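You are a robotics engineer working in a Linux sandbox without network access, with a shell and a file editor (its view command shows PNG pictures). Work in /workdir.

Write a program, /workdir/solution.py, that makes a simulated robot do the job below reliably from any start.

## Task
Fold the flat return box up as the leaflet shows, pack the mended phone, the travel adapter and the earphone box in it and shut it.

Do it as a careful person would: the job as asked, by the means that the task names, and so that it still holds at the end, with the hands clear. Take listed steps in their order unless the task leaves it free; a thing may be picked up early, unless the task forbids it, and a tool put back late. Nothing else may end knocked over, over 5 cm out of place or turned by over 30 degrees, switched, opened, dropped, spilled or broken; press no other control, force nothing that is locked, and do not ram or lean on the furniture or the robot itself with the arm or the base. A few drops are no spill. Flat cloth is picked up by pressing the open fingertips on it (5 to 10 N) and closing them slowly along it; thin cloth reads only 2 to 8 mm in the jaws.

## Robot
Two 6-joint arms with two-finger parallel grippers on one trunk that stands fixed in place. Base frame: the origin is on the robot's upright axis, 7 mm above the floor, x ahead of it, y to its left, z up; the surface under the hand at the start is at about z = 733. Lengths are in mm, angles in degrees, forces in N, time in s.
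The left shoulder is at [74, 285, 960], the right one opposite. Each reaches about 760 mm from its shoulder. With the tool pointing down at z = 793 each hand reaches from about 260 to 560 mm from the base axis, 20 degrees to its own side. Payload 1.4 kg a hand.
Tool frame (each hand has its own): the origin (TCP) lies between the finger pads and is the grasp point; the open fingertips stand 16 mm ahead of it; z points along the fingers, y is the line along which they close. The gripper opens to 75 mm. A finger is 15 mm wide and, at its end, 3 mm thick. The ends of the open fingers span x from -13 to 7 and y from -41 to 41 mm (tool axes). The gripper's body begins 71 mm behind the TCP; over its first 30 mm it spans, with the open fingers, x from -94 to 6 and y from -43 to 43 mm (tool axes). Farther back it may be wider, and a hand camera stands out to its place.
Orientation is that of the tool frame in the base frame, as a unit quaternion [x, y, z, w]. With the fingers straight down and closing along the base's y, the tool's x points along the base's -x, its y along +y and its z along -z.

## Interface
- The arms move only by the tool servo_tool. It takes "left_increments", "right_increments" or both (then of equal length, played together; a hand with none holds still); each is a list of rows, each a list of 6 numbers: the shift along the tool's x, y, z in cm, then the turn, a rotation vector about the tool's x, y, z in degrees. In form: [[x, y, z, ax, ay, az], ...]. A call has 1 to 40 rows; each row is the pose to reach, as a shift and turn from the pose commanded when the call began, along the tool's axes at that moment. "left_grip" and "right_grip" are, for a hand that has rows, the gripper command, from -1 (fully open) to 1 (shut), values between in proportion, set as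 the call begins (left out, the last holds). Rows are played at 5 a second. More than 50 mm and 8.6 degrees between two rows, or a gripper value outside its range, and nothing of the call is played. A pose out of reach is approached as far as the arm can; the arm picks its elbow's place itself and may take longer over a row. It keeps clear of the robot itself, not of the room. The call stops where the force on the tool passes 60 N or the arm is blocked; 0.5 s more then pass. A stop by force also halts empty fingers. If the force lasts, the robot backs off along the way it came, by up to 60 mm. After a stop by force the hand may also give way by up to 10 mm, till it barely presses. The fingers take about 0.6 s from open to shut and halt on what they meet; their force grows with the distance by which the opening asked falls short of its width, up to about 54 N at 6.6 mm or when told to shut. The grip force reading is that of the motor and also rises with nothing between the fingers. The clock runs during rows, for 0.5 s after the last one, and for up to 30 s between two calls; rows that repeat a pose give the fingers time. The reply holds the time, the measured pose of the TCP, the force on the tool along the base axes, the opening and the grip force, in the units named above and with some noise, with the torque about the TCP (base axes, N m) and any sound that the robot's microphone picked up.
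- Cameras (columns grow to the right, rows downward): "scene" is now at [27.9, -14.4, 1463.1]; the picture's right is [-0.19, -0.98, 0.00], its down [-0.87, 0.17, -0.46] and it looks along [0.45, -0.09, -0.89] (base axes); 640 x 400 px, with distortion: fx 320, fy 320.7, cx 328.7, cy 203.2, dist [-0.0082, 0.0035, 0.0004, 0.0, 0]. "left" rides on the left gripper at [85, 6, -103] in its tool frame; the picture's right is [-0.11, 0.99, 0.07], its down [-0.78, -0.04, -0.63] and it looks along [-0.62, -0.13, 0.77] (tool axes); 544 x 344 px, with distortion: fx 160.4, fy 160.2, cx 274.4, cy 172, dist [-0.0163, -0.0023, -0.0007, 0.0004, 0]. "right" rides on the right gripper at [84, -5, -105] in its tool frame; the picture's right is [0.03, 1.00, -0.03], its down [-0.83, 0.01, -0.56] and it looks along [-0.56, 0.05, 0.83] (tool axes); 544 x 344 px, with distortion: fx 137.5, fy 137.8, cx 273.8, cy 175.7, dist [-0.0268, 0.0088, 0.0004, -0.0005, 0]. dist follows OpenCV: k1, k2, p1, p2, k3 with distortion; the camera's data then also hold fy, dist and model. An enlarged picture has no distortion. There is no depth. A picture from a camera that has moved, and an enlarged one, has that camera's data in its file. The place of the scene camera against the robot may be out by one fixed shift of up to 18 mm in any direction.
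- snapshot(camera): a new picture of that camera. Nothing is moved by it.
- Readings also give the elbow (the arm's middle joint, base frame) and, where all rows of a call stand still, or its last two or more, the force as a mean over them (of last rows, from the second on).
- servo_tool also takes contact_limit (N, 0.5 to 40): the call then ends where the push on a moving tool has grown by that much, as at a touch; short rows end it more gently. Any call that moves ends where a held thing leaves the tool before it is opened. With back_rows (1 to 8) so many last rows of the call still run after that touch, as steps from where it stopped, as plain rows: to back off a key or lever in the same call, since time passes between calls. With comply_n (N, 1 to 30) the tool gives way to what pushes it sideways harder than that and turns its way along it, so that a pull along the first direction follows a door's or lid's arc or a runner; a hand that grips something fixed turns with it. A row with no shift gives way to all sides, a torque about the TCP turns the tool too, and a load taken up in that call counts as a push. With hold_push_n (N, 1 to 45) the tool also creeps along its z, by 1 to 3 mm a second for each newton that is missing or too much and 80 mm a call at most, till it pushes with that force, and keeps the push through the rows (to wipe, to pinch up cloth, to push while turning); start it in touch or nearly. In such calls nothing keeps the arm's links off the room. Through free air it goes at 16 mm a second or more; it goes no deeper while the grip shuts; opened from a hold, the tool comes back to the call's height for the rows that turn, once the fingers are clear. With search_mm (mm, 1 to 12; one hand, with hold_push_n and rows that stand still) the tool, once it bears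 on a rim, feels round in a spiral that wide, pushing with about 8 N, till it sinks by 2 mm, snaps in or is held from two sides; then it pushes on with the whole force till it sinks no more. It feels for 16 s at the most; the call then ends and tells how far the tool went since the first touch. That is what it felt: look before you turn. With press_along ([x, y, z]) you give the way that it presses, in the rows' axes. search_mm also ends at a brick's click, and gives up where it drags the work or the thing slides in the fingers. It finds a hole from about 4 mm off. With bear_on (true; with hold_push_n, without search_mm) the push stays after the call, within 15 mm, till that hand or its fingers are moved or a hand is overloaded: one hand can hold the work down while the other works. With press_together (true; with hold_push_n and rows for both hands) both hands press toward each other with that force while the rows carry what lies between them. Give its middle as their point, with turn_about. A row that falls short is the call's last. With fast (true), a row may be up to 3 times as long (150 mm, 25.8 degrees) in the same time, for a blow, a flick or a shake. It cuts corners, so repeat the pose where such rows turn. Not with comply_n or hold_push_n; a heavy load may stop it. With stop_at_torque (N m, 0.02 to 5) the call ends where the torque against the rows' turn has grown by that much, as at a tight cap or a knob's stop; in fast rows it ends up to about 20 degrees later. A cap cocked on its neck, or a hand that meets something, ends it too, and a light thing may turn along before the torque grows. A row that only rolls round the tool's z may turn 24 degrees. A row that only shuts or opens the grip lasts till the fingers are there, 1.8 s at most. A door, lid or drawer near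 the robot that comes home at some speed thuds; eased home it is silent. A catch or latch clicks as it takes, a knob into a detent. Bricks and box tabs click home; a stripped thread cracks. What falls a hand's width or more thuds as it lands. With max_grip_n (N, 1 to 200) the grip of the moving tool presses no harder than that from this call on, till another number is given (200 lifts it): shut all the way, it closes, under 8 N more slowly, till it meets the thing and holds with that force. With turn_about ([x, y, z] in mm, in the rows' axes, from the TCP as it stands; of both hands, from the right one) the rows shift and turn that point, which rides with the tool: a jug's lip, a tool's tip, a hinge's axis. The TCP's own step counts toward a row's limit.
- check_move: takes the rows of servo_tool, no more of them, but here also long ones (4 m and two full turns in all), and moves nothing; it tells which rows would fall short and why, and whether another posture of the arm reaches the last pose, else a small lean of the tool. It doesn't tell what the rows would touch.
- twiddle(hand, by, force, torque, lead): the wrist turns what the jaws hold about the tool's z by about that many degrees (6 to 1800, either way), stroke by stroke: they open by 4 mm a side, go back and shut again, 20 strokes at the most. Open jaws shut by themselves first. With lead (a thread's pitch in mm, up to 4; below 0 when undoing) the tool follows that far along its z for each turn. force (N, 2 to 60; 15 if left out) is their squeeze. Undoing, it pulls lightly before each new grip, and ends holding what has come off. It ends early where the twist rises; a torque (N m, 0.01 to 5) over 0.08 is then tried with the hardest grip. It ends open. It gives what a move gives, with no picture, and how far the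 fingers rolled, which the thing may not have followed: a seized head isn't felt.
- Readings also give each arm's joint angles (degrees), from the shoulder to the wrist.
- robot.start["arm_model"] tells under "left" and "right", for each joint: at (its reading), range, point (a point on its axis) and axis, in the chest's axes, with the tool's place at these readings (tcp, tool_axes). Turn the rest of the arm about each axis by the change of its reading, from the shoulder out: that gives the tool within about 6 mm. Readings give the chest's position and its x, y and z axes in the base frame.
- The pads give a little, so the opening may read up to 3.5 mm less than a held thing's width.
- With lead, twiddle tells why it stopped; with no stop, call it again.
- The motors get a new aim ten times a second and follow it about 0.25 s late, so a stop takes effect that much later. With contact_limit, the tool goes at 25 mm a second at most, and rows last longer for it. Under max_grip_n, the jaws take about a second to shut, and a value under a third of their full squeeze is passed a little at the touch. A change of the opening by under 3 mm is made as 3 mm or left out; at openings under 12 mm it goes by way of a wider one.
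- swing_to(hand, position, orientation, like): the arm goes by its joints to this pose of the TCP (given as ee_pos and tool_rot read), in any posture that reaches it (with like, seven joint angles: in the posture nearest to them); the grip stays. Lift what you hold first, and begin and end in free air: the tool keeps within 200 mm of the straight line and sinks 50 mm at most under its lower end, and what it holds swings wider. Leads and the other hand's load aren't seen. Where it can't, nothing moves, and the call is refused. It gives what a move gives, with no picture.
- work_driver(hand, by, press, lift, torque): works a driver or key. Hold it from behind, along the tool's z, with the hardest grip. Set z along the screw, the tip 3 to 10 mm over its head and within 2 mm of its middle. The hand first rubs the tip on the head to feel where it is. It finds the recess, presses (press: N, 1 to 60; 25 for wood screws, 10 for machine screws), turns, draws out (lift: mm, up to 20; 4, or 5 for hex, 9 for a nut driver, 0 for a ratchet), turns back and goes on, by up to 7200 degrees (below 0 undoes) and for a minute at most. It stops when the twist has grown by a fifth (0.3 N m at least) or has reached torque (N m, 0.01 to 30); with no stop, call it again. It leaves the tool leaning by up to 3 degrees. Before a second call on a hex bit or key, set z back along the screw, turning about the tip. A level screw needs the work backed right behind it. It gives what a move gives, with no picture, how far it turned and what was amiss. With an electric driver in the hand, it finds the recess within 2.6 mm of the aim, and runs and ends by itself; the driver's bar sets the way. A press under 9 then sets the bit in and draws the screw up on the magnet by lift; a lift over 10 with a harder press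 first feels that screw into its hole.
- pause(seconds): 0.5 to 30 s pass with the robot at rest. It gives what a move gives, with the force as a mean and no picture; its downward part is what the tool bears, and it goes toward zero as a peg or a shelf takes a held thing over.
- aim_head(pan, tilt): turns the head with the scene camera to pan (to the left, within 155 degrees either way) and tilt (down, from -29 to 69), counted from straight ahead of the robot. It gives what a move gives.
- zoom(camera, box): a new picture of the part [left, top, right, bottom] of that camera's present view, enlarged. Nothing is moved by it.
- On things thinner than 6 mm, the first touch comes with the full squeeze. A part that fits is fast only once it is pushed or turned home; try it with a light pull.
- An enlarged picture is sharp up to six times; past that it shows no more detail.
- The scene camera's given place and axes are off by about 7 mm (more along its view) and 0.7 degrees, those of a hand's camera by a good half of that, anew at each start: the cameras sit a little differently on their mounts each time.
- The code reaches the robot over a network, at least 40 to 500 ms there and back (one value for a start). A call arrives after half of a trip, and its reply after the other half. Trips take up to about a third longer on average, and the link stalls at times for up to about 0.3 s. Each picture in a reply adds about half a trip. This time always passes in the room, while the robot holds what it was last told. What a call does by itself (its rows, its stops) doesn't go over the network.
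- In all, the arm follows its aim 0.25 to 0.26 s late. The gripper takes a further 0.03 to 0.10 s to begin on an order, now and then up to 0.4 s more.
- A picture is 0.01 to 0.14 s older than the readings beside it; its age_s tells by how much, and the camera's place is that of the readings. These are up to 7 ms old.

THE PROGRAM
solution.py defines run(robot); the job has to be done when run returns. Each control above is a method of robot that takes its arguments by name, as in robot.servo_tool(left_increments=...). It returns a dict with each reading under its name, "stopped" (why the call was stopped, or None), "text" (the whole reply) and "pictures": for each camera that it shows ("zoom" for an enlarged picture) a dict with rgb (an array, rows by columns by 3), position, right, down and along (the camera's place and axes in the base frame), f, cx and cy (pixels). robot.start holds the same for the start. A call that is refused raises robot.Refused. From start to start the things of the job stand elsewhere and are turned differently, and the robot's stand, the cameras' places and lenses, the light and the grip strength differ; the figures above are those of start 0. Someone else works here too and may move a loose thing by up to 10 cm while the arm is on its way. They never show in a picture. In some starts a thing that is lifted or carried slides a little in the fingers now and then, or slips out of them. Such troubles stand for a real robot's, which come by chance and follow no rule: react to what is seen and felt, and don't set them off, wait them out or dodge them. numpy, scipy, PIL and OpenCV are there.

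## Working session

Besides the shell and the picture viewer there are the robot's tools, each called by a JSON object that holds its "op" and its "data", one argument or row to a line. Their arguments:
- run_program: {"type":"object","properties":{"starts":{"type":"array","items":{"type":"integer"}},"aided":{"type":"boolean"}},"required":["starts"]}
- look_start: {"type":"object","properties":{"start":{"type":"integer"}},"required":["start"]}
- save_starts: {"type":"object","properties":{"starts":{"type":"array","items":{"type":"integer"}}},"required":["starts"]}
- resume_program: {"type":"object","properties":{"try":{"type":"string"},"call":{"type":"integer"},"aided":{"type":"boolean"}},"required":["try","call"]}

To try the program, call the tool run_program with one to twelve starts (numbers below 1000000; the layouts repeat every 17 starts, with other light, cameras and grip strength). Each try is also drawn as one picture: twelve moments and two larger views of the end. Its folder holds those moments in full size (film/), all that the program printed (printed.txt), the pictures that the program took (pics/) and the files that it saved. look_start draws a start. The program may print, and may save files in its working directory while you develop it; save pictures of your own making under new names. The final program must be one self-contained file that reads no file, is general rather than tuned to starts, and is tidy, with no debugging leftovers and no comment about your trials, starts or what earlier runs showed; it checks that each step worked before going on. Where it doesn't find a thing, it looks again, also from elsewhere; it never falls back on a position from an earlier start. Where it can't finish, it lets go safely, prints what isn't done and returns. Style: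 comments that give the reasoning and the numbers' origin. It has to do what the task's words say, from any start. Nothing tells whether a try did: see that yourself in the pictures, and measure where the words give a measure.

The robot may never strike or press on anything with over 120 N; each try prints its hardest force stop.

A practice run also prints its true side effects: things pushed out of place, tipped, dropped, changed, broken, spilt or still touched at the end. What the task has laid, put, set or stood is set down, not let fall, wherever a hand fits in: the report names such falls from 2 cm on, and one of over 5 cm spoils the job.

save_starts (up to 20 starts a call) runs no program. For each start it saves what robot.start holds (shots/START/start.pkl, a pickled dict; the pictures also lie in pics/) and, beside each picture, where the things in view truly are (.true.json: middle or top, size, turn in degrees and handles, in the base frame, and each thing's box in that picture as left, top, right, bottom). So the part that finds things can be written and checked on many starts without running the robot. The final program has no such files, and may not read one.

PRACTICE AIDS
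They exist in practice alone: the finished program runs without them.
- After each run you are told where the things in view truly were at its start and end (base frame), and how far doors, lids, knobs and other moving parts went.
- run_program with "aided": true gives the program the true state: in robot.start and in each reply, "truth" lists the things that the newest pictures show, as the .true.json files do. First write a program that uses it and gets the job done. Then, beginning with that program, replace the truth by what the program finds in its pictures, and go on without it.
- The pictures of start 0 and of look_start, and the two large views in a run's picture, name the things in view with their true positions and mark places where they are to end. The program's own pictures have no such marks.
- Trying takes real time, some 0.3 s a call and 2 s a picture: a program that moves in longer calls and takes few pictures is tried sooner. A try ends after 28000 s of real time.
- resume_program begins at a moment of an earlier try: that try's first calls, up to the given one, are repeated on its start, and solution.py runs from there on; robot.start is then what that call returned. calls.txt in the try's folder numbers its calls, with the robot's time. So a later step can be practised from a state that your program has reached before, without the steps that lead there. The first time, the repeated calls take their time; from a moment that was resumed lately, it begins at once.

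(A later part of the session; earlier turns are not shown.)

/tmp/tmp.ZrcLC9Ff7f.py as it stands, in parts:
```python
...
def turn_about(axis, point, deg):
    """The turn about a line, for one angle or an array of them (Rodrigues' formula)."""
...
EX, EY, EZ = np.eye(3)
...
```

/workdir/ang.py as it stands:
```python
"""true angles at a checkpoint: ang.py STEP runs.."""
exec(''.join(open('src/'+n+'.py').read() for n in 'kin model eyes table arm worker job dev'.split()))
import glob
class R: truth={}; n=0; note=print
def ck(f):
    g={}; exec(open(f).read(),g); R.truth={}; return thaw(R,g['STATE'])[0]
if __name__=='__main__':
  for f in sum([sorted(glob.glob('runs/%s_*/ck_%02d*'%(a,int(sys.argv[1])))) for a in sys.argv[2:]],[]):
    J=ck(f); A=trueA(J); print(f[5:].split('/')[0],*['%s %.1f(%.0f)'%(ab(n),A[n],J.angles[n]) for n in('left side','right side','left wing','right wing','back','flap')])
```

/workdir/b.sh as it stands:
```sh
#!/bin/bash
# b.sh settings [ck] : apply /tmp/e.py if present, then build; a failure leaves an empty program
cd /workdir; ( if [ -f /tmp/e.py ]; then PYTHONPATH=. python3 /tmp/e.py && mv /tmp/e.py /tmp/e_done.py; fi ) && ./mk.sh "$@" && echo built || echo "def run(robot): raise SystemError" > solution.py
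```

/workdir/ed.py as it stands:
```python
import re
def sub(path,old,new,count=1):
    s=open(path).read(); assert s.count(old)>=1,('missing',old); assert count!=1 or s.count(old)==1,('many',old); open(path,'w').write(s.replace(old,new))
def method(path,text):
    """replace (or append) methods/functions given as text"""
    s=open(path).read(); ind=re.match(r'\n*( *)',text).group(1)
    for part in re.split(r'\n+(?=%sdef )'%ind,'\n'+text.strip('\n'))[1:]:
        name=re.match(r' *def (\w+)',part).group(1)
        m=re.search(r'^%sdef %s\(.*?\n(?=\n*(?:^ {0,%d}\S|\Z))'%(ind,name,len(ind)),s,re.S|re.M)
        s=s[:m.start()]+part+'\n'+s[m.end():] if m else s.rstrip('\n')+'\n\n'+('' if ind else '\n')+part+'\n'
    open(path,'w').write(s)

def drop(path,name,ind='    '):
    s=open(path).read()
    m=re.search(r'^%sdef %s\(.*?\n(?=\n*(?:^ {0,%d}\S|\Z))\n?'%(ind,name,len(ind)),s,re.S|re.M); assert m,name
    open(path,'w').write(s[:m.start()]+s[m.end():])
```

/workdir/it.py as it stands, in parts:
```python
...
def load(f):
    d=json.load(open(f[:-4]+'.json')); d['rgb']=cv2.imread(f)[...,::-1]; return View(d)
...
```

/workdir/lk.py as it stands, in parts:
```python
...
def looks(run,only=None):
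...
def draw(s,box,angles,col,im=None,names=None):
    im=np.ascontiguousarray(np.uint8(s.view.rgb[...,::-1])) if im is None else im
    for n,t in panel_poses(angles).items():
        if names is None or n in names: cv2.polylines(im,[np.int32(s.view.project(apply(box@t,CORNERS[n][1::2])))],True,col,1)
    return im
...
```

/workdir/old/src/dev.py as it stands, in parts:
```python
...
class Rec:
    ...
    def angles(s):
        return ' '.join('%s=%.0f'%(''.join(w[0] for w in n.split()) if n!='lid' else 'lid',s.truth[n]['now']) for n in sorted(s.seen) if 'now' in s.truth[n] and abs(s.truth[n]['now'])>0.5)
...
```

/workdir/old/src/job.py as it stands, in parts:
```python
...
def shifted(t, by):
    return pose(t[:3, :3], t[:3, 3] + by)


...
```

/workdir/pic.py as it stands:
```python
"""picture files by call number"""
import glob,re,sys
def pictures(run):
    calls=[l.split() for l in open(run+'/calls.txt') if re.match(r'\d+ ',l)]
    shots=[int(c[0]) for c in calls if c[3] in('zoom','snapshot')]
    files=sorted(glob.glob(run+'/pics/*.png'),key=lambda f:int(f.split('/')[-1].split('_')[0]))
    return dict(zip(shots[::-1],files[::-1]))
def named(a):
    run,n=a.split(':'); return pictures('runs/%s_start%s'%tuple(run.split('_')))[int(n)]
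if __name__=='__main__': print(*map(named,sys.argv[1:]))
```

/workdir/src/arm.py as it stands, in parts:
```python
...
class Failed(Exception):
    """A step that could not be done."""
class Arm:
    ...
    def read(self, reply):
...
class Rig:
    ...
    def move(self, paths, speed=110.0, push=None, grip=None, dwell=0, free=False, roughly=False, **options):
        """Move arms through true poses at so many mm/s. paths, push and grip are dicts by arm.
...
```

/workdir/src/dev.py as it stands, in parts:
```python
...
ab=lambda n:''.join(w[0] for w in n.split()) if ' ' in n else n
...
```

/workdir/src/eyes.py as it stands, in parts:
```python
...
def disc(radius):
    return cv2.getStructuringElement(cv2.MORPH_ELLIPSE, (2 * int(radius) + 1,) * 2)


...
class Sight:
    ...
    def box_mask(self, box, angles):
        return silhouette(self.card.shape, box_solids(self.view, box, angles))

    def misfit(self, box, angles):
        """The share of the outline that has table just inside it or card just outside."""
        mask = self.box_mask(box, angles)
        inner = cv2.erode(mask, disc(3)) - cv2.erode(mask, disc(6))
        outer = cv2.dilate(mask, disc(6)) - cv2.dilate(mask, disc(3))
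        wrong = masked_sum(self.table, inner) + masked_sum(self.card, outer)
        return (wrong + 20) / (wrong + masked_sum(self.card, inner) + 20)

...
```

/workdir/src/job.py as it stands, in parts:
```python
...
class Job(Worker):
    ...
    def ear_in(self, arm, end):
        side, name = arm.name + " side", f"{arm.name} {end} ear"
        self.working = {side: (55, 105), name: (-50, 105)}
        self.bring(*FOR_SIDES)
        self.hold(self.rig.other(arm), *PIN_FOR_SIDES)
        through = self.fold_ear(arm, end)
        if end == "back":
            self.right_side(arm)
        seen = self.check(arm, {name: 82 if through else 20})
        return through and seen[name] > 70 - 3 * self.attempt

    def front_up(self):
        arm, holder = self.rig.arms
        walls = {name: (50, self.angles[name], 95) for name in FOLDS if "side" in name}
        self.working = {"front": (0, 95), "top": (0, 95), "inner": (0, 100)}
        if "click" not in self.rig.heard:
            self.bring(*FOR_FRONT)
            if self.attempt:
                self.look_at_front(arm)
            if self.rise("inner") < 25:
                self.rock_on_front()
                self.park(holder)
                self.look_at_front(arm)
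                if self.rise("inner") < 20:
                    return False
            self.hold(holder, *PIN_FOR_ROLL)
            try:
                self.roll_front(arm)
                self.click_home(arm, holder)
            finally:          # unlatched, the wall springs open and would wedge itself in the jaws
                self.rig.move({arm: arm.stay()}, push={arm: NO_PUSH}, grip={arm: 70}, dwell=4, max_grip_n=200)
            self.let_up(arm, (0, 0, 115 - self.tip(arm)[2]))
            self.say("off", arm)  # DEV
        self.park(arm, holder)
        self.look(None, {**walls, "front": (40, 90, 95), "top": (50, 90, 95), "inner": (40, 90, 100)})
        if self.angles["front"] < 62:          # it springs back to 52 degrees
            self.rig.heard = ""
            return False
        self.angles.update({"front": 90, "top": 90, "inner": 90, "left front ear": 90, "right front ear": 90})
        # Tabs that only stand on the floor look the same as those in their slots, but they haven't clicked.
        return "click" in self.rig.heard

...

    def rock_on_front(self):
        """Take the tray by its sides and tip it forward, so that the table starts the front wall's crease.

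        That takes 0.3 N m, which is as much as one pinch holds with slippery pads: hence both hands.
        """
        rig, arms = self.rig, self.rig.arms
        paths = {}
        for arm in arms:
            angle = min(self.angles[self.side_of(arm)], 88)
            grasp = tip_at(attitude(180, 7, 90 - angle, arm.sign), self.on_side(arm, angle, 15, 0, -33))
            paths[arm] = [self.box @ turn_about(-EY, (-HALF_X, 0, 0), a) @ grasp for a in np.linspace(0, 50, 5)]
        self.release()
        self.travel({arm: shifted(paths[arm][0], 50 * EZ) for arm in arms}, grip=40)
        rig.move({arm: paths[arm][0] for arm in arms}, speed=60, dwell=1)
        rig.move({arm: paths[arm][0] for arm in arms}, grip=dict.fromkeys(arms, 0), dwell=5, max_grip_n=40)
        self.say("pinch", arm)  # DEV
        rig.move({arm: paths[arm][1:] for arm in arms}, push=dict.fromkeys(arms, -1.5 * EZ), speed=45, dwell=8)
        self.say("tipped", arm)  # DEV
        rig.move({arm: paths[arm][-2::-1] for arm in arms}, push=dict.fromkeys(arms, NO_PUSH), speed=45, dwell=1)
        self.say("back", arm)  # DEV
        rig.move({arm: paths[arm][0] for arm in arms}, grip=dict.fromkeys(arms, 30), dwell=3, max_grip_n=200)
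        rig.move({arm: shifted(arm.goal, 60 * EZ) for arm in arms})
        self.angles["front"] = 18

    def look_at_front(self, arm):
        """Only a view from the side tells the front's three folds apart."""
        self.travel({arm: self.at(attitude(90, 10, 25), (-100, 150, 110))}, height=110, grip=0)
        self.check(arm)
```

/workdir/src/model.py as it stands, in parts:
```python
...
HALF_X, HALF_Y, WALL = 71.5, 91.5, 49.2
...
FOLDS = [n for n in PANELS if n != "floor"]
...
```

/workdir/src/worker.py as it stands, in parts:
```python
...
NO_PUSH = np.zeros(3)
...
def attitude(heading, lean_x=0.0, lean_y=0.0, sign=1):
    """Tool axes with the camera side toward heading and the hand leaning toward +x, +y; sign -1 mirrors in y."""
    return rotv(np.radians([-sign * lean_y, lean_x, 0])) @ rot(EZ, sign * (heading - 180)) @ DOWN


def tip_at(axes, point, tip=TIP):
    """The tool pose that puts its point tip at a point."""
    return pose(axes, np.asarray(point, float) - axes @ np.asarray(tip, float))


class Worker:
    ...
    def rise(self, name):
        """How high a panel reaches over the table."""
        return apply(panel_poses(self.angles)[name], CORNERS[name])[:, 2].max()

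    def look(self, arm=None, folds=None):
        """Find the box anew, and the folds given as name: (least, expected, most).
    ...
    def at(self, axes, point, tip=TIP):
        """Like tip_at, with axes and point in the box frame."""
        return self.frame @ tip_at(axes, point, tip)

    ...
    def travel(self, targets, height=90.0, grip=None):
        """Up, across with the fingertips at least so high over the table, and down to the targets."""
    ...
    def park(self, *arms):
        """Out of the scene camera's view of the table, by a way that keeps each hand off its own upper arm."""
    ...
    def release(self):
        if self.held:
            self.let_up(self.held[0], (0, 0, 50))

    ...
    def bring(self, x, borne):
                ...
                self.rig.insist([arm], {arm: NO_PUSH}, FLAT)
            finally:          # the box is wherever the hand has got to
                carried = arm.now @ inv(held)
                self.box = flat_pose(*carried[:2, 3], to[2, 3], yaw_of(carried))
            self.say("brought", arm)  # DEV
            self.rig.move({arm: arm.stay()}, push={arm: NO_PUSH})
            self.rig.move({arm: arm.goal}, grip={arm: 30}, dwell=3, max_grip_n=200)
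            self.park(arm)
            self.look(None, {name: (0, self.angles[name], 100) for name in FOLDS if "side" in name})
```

```bash
cd /workdir && cat lv.py; python3 lv.py 134_95:215; grep -v "# DEV" src/eyes.py | sed -n 1,175p
```

```text
"""lv.py run:n ... : refit a stored look, draw fit (red) and truth (green) over picture and classes"""
from it import *
from lk import looks,draw
rows=[]
for a in sys.argv[1:]:
    run,n=a.split(':'); run='runs/%s_start%s'%tuple(run.split('_'))
    for r,S in looks(run,[int(n)]):
        _,box,A=fit_box(S,r['box0'],r['guess'],{n:f[::2] for n,f in r['folds'].items()},20,8)
        print(a,'%.2f'%S[0].misfit(box,A),*['%s %.0f/%.0f'%(ab(n),A[n],r['A'].get(n,0)) for n in r['folds']])
        ims=[]
        for s in S:
            ims+=[draw(s,box,A,(0,0,255),names=r['folds'] or None),np.uint8(255*np.dstack([s.table,s.card,s.flutes]))]
        rows.append(cv2.resize(np.hstack([cv2.resize(m,None,fx=344/m.shape[0],fy=344/m.shape[0],interpolation=cv2.INTER_AREA)[:344] for m in ims]),(1400,250),interpolation=cv2.INTER_AREA))
cv2.imwrite('pics/a.png',np.vstack(rows))
134_95:215 0.09 front 13/22 top 9/1 inner 8/1


# ---------------------------------------------------------------- cameras
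class View:
    """A picture with its lens and the pose of its camera (x right, y down, z along)."""

    def __init__(self, picture):
        self.rgb = np.asarray(picture["rgb"], np.float32)
        self.f = np.array([picture["f"], picture.get("fy", picture["f"])], float)
        self.centre = np.array([picture["cx"], picture["cy"]], float)
        self.dist = np.array(picture.get("dist", np.zeros(5)), float)
        axes = np.array([picture["right"], picture["down"], picture["along"]], float).T
        self.given = pose(Rotation.from_matrix(axes).as_matrix(), picture["position"])
        self.pose = self.given
        self.size = np.array(self.rgb.shape[1::-1])

    def project(self, points, camera=None):
        """Pixels of points; those behind the camera or far outside its view come out far off the picture."""
        c = apply(inv(self.pose if camera is None else camera), points)
        z = np.maximum(c[..., 2], 1e-3)
        x, y = c[..., 0] / z, c[..., 1] / z
        k1, k2, p1, p2 = self.dist[:4]
        r2 = np.minimum(x * x + y * y, 6.0)
        k = 1 + k1 * r2 + k2 * r2 * r2
        near = r2 < 6.0
        return np.stack([x * k + near * (2 * p1 * x * y + p2 * (r2 + 2 * x * x)),
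                         y * k + near * (2 * p2 * x * y + p1 * (r2 + 2 * y * y))], -1) * self.f + self.centre

    def rays(self, pixels):
        matrix = np.array([[self.f[0], 0, self.centre[0]], [0, self.f[1], self.centre[1]], [0, 0, 1]])
        xy = cv2.undistortPoints(np.asarray(pixels, float).reshape(-1, 1, 2), matrix, self.dist).reshape(-1, 2)
        return np.c_[xy, np.ones(len(xy))] @ self.pose[:3, :3].T

    def on_plane(self, pixels, z):
        d = self.rays(pixels)
        return self.pose[:3, 3] + d * ((z - self.pose[2, 3]) / d[:, 2:])

    def inside(self, pixels, border=2):
        return ((pixels > border) & (pixels < self.size - 1 - border)).all(-1)


def sample(image, pixels):
    p = np.clip(pixels, -10, 3000).astype(np.float32)
    return cv2.remap(image, p[..., 0], p[..., 1], cv2.INTER_LINEAR, borderMode=cv2.BORDER_REPLICATE)


def twist(v):
    """A small motion from three shifts (mm) and three turns (degrees)."""
    return pose(rotv(np.radians(v[3:6])), v[:3])


def tone_of(rgb):
    """Warmth (log red/blue), greenness and log brightness: a colour cast or the light only shifts these."""
    r, g, b = np.moveaxis(np.log(cv2.GaussianBlur(rgb, (0, 0), 0.8) + 8), -1, 0)
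    return np.stack([r - b, g - (r + b) / 2, (r + g + b) / 3], -1)


def ramp(x, low, high):
    return np.clip((x - low) / (high - low), 0, 1)


def disc(radius):
    return cv2.getStructuringElement(cv2.MORPH_ELLIPSE, (2 * int(radius) + 1,) * 2)


def silhouette(shape, solids):
    """Mask of convex solids, each given by the pixels of its corners."""
    mask = np.zeros(shape, np.uint8)
    for corners in solids:
        cv2.fillConvexPoly(mask, cv2.convexHull(np.int32(np.clip(corners, -1500, 2000) * 16)), 1, shift=4)
    return mask


def masked_sum(image, mask):
    return cv2.mean(image, mask)[0] * cv2.countNonZero(mask)


def search(score, guess, bounds, rounds=45):
    """Maximise a score of many parameter sets at once; where it is indifferent, stay near the guess."""
    guess, bounds = np.array(guess, float), np.array(bounds, float)
    span = bounds[:, 1] - bounds[:, 0]

    def cost(p):
        return 60 * (((p.T - guess) / span) ** 2).sum(1) - score(p)
    start = np.clip(guess, bounds[:, 0] + 0.01, bounds[:, 1] - 0.01)
    best = differential_evolution(cost, bounds, x0=start, popsize=10, maxiter=rounds, tol=0, mutation=(0.4, 0.9), recombination=0.8,
                                  seed=0, polish=False, vectorized=True, updating="deferred")
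    return best.x, -best.fun


def grid(xs, ys):
    return np.stack([*np.meshgrid(xs, ys, indexing="ij"), np.zeros((len(xs), len(ys)))], -1)


CELL = 4.0
PLAN = grid(np.arange(120, 940, CELL), np.arange(-600, 601, CELL))       # the table as seen from above
AROUND = grid(*[np.arange(-340, 341, CELL)] * 2)


def depth_in(yaw, x0, x1, half_width):
    """How deep each cell around the origin lies within a turned rectangle (below 0: outside)."""
    x, y, _ = np.moveaxis(AROUND @ rot(EZ, yaw), -1, 0)
    return np.minimum(np.minimum(x - x0, x1 - x), half_width - np.abs(y))


def around(place, radius):
    return np.linalg.norm(PLAN[..., :2] - place[:2, 3], axis=-1) < radius


def summed(image, kernel):
    return cv2.filter2D(np.float32(image), -1, np.float32(kernel), borderType=cv2.BORDER_CONSTANT)


def palette(view, z):
    """The table's tone in this camera, and how much warmer and redder the card is: the bluest parts ahead are table."""
    pixels = view.project(grid(np.arange(340, 720, CELL), np.arange(-450, 450, CELL)) + z * EZ)
    tones = sample(tone_of(view.rgb), pixels)[view.inside(pixels)]
    table = np.median(tones[tones[:, 0] < np.percentile(tones[:, 0], 50)], 0)
    warmth, green, _ = (tones - table).T
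    card = (warmth > 0.42) & (warmth < 1.1)
    return table, np.median(np.r_[0.6, warmth[card]]), np.median(np.r_[0.23, (warmth / 2 - green)[card]])


def box_solids(view, box, angles):
    return [view.project(apply(box @ t, CORNERS[name])) for name, t in panel_poses(angles).items()]


class Sight:
    """A picture sorted by colour against the blue-grey table, which fills much of every picture."""

    def __init__(self, view, table, card, red, lookalikes=0, from_hand=False):
        self.view = view
        tone = tone_of(view.rgb)
        near = (np.abs(tone - table) < (0.11, 0.06, 0.4)).all(-1)
        warmth, green, light = np.moveaxis(np.float32(tone - (np.median(tone[near], 0) if near.mean() > 0.05 else table)), -1, 0)
        self.tone = np.dstack([warmth, green, light])
        # Grey things (arms, floor, adapter) are about 0.22 warmer than the table, the card about 0.6.
        self.table = ramp(np.abs(warmth), 0.16, 0.09) * ramp(np.abs(green), 0.1, 0.05) * ramp(light, -0.6, -0.4) * ramp(light, 0.3, 0.18)
        hue = green / np.maximum(warmth, 0.1)         # red -0.3, orange -0.1 to 0.2, yellow 0.35
        self.card = ramp(warmth / card, 0.5, 0.7) * ramp(warmth / card, 2.1, 1.8) * (1 - lookalikes)
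        # Half the card's warmth is right for its blurred rim, but a beige floor has up to 0.7 of it too.
        self.card *= cv2.dilate(ramp(warmth / card, 0.73, 0.85), disc(2))
        # Orange has 0.2 more red against green than card. Glare halves that, but makes it lighter than any card.
        glare = ramp(light - np.percentile(np.r_[0, light[self.card > 0.9]], 90), 0.1, 0.25)
        orange = ramp(warmth / 2 - green - red + 0.07 * glare, 0.07, 0.14) * ramp(np.abs(hue - 0.03), 0.27, 0.2)
        self.colour = {"blue": ramp(warmth, -0.09, -0.18),
                       "orange": orange,
                       "white": ramp(light, -0.1, 0.12) * (1 - self.table) * (1 - self.card) * ramp(np.abs(warmth - 0.25), 0.25, 0.15)}
        # What is neither card nor table may hide the card, so it hardly counts against it.
        # But from a hand only dark fingers hide it: what is light there is floor, wall or leaflet.
        behind = 0.3 * from_hand * ramp(light, -0.4, -0.2) * (1 - self.card)
        self.evidence = np.float32(1.05 * self.card - 0.95 * np.maximum(self.table, behind) - 0.05)
        # The open flutes make a cut edge a dark line.
        lines = cv2.morphologyEx(light, cv2.MORPH_BLACKHAT, disc(5))
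        self.flutes = cv2.GaussianBlur(np.float32(ramp(lines, 0.05, 0.45) * cv2.dilate(self.card, disc(3))), (0, 0), 1.5)

    def from_above(self, image, z):
        pixels = self.view.project(PLAN + z * EZ)
        return sample(np.float32(image), pixels) * self.view.inside(pixels)

    def unexplained(self, box, angles, edged):
        """The dark lines, less those of panels that are known to lie flat on the table: a raised edge may line up with them."""
        known = np.zeros_like(self.flutes)
        for name, t in panel_poses(angles).items():
            if name not in edged and np.allclose(t, np.eye(4)):
                for point in self.view.project(apply(box, CUT_EDGES[name][:, :3])):
                    cv2.circle(known, np.int32(np.clip(point, -99, 3000)).tolist(), 4, 0.7, -1)
        return self.flutes * (1 - known)

    def box_score(self, boxes, angles, edged, flutes):
        """For a stack of poses and angles: card covered less table covered, plus cut edges that lie on dark lines."""
        view, poses = self.view, panel_poses(angles)
        total = np.array([masked_sum(self.evidence, silhouette(self.card.shape, c)) for c in zip(*box_solids(view, boxes, angles))])
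        for name in [n for n in edged if len(CUT_EDGES.get(n, ()))]:
            t, edge = boxes @ poses[name], CUT_EDGES[name]
```

View /workdir/pics/a.png

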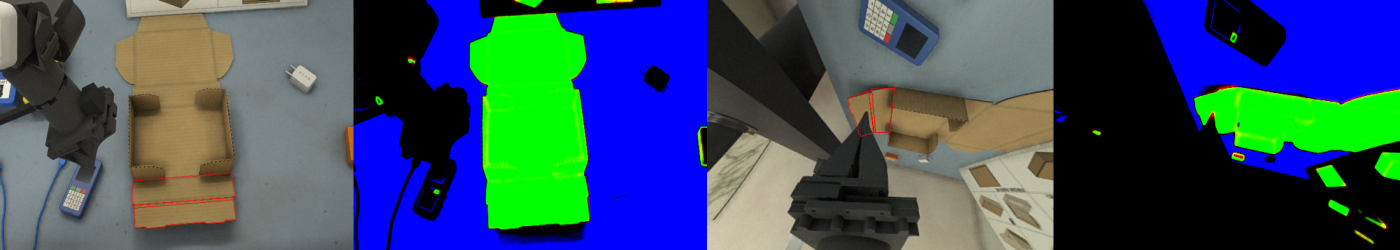

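```bash
cd /workdir && grep -v "# DEV" src/eyes.py | sed -n 176,313p | grep -n "def misfit" -A14; grep -v "# DEV" src/eyes.py | grep "def fit_box" -A26; cat lk.py | head -20
```

```text
11:    def misfit(self, box, angles):
12-        """The share of the outline that has table just inside it or card just outside."""
13-        mask = self.box_mask(box, angles)
14-        inner = cv2.erode(mask, disc(3)) - cv2.erode(mask, disc(6))
15-        outer = cv2.dilate(mask, disc(6)) - cv2.dilate(mask, disc(3))
16-        wrong = masked_sum(self.table, inner) + masked_sum(self.card, outer)
17-        return (wrong + 20) / (wrong + masked_sum(self.card, inner) + 20)
18-
19-    def find_item(self, item, z, where):
20-        """The best match (score up to 2, pose) for an item that lies at height z on the cells `where` of the plan."""
21-        length, width, height = item.size
22-        own = self.colour[item.colour]
23-        foreign = np.maximum((1 - self.table) * (1 - self.card) * (1 - self.colour["blue"]) * (1 - self.colour["orange"]), own)
24-        maps = [self.from_above(m, z + height / 2) for m in (1 - foreign, own)]
25-        if item.colour != "blue":          # the phone's white and red keys lie within its blue frame
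def fit_box(sights, box, angles, ranges, shift, turn):
    """The box's place, and the folds named in ranges, that explain the pictures best; first the fit's score."""
    names = list(ranges)

    def state(p):
        return flat_pose(p[0], p[1], box[2, 3], p[2]), {**angles, **dict(zip(names, p[3:]))}
    guess = [box[0, 3], box[1, 3], yaw_of(box)]
    bounds = [(g - d, g + d) for g, d in zip(guess, (shift, shift, turn))] + list(ranges.values())
    flutes = {s: s.unexplained(box, angles, names) for s in sights}
    p, best = search(lambda p: sum(s.box_score(*state(p), names, flutes[s]) for s in sights), guess + [angles[n] for n in names], bounds)
    return (best, *state(p))


BLANK_EDGES = np.vstack(list(CUT_EDGES.values()))


def blank_edges(view, camera, reach):
    """Where the flat blank's edges show within so many pixels of their predicted places."""
    points, normals = BLANK_EDGES[:, :3].copy(), BLANK_EDGES[:, 3:]
    # An edge turned away shows its upper rim; of one that faces the camera, the upper third still looks like card.
    points[:, 2] = np.where(((camera[:3, 3] - points) * normals).sum(1) > 0, 1.9, CARD)
    pixels = view.project(points, camera)
    along = view.project(points + np.cross(EZ, normals), camera) - pixels
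    out = np.c_[along[:, 1], -along[:, 0]] / (np.linalg.norm(along, axis=1)[:, None] + 1e-9)
    out *= np.sign(((view.project(points + normals, camera) - pixels) * out).sum(1))[:, None]
    steps = np.arange(-reach - 3, reach + 3.01, 0.5)
    profile = sample(view.rgb, pixels[:, None] + steps[None, :, None] * out[:, None])
"""re-run looks offline: looks(run) yields (record, sights)"""
from t3 import *
def looks(run,only=None):
    from pic import pictures
    P=pictures(run)
    for r in pickle.load(open(run+'/looks.pkl','rb')):
        if only and r['n'] not in only: continue
        S=[]
        for k,(given,pose_) in enumerate(r['views']):
            f=P[r['n']] if k==0 else P[max(n for n in P if n<r['n'] and 'zoom' not in P[n])]
            v=load(f); v.pose=pose_; name=f[:-4].split('_')[-1]
            S.append(Sight(v,*r['pal']['scene' if name=='zoom' else name],from_hand=name!='zoom'))
        yield r,S
def draw(s,box,angles,col,im=None,names=None):
    im=np.ascontiguousarray(np.uint8(s.view.rgb[...,::-1])) if im is None else im
    for n,t in panel_poses(angles).items():
        if names is None or n in names: cv2.polylines(im,[np.int32(s.view.project(apply(box@t,CORNERS[n][1::2])))],True,col,1)
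    return im
if __name__=='__main__':
    for r,S in looks(sys.argv[1],[int(sys.argv[2])]):
```

```bash
cd /workdir && cat > mf.py <<'E'
"""mf.py run:n ... : where the outline misfits"""
from it import *
from lk import looks,draw
rows=[]
for a in sys.argv[1:]:
    run,n=a.split(':'); run='runs/%s_start%s'%tuple(run.split('_'))
    for r,S in looks(run,[int(n)]):
        s=S[0]; mask=s.box_mask(r['box'],r['angles']); im=draw(s,r['box'],r['angles'],(0,255,255))
        inner = cv2.erode(mask, disc(3)) - cv2.erode(mask, disc(6)); outer = cv2.dilate(mask, disc(6)) - cv2.dilate(mask, disc(3))
        im[(s.table*inner+s.card*outer)>0.5]=(0,0,255); rows.append(cv2.resize(im,None,fx=420/im.shape[0],fy=420/im.shape[0])); print(s.misfit(r['box'],r['angles']),{ab(k):round(v) for k,v in r['angles'].items() if v})
cv2.imwrite('pics/a.png',np.hstack(rows))
E
python3 mf.py 134_95:215 134_95:219
```

```text
0.08643265629343487 {'front': 14, 'top': 10, 'inner': 6, 'ls': 101, 'lfe': 86, 'lbe': 86, 'rs': 91, 'rfe': 88, 'rbe': 89}
0.12048880641153362 {'front': 14, 'top': 10, 'inner': 6, 'ls': 101, 'lfe': 86, 'lbe': 86, 'rs': 91, 'rfe': 88, 'rbe': 89}
```

View /workdir/pics/a.png

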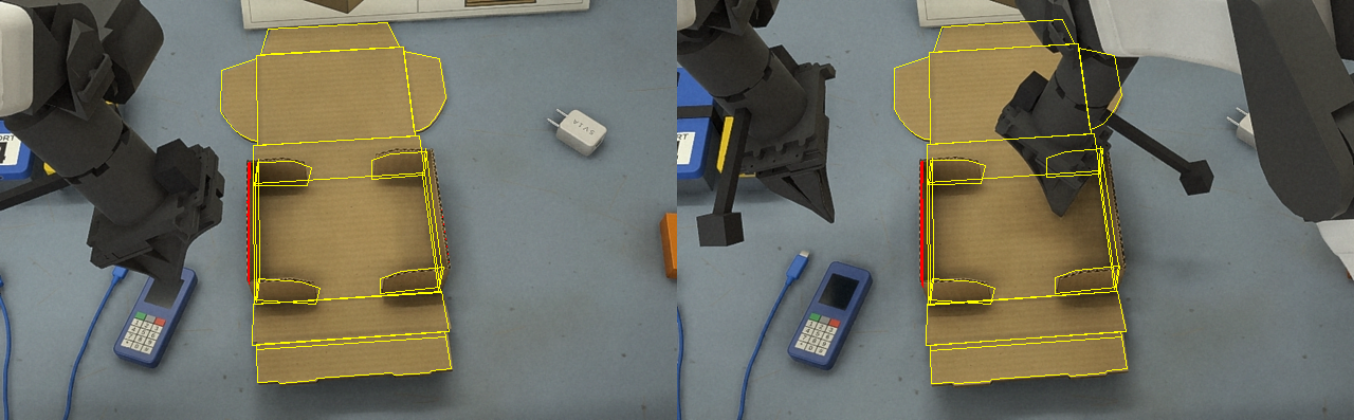

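```bash
cd /workdir && cat > /tmp/e.py <<'E'
from ed import *
method('src/job.py','''    def rock_on_front(self):
        """Take the tray by its sides and tip it forward, so that the table starts the front wall's crease.

        That takes 0.3 N m, which is as much as one pinch holds with slippery pads: hence both hands.
        """
        rig, arms, paths = self.rig, self.rig.arms, {}
        for arm in arms:
            grasp = tip_at(attitude(180, 7, 0, arm.sign), (-33, arm.sign * HALF_Y, 16))
            paths[arm] = [self.box @ turn_about(-EY, (-HALF_X, 0, 0), a) @ grasp for a in np.linspace(0, 50, 5)]
        self.release()
        self.travel({arm: shifted(paths[arm][0], 50 * EZ) for arm in arms}, grip=50)
        rig.move({arm: paths[arm][0] for arm in arms}, speed=60, dwell=1)
        rig.move({arm: paths[arm][0] for arm in arms}, grip=dict.fromkeys(arms, 0), dwell=6, max_grip_n=40)
        self.say("pinch", arm)  # DEV
        if not all(1 < arm.width < 5 for arm in arms):
            raise Failed("the sides are not between the fingers")
        rig.move({arm: paths[arm][1:] for arm in arms}, push=dict.fromkeys(arms, -1.5 * EZ), speed=45, dwell=8)
        self.say("tipped", arm)  # DEV
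        rig.move({arm: paths[arm][-2::-1] for arm in arms}, push=dict.fromkeys(arms, NO_PUSH), speed=45, dwell=1)
        self.say("back", arm)  # DEV
        rig.move({arm: paths[arm][0] for arm in arms}, grip=dict.fromkeys(arms, 30), dwell=3, max_grip_n=200)
        rig.move({arm: shifted(arm.goal, 60 * EZ) for arm in arms})
        self.angles.update({"left side": 90, "right side": 90})
''')
sub('src/job.py','''        walls = {name: (50, self.angles[name], 95) for name in FOLDS if "side" in name}
        self.working = {"front": (0, 95)''','''        self.working = {"front": (0, 95)''')
sub('src/job.py','''            if self.attempt:
                self.look_at_front(arm)
            if self.rise("inner") < 25:
                self.rock_on_front()
                self.park(holder)
                self.look_at_front(arm)
                if self.rise("inner") < 20:
                    return False
''','''            if self.attempt:
                self.look_at_front(arm, {name: (0, self.angles[name], 100) for name in self.working})
            if self.rise("inner") < 28:          # a push on an edge that stands higher raises the wall
                self.rock_on_front()
                self.park(holder)
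                if self.look_at_front(arm, {"front": (0, 22, 50)})["front"] < 13:
                    return False
''')
sub('src/job.py','''        self.look(None, {**walls, "front"''','''        walls = {name: (50, self.angles[name], 95) for name in FOLDS if "side" in name}
        self.look(None, {**walls, "front"''')
method('src/job.py','''    def look_at_front(self, arm, folds):
        """Only a view from the side tells the front's three folds apart."""
        self.travel({arm: self.at(attitude(90, 10, 25), (-100, 150, 110))}, height=110, grip=0)
        return self.look(arm, folds)
''')
sub('src/job.py','{side: (55, 105), name: (-50, 105)}','{side: (55, 95), name: (-50, 105)}')
sub('src/worker.py','(0, self.angles[name], 100) for name in FOLDS if "side"','(0, self.angles[name], 95) for name in FOLDS if "side"')
E
./b.sh ""; grep -h "pinch [lr] .*-\?9[0-9],2[0-9] " runs/1[23]*/notes.txt | grep -o " w[0-9]*" | sort | uniq -c; python3 - <<'E'
import pickle,glob,re
W=[]
for d in glob.glob('/workdir/runs/1[123]?_start*'):
    try: L={i:r for n,k,r,i in pickle.load(open(d+'/log.pkl','rb'))}
    except Exception: continue
    T=open(d+'/notes.txt').read().splitlines()
    for a,b in zip(T,T[1:]):
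        m=re.match(r'(\d+)  pinch ([lr])',a)
        if m and 'brought' in b: W.append(L[int(m[1])][{'l':'left','r':'right'}[m[2]]+'_width'])
import numpy as np; print(len(W),np.percentile(W,[0,5,50,95,100]))
E
```

```text
built
      1  w10
     50  w2
131 [ 0.    2.4   2.4   3.45 17.7 ]
```

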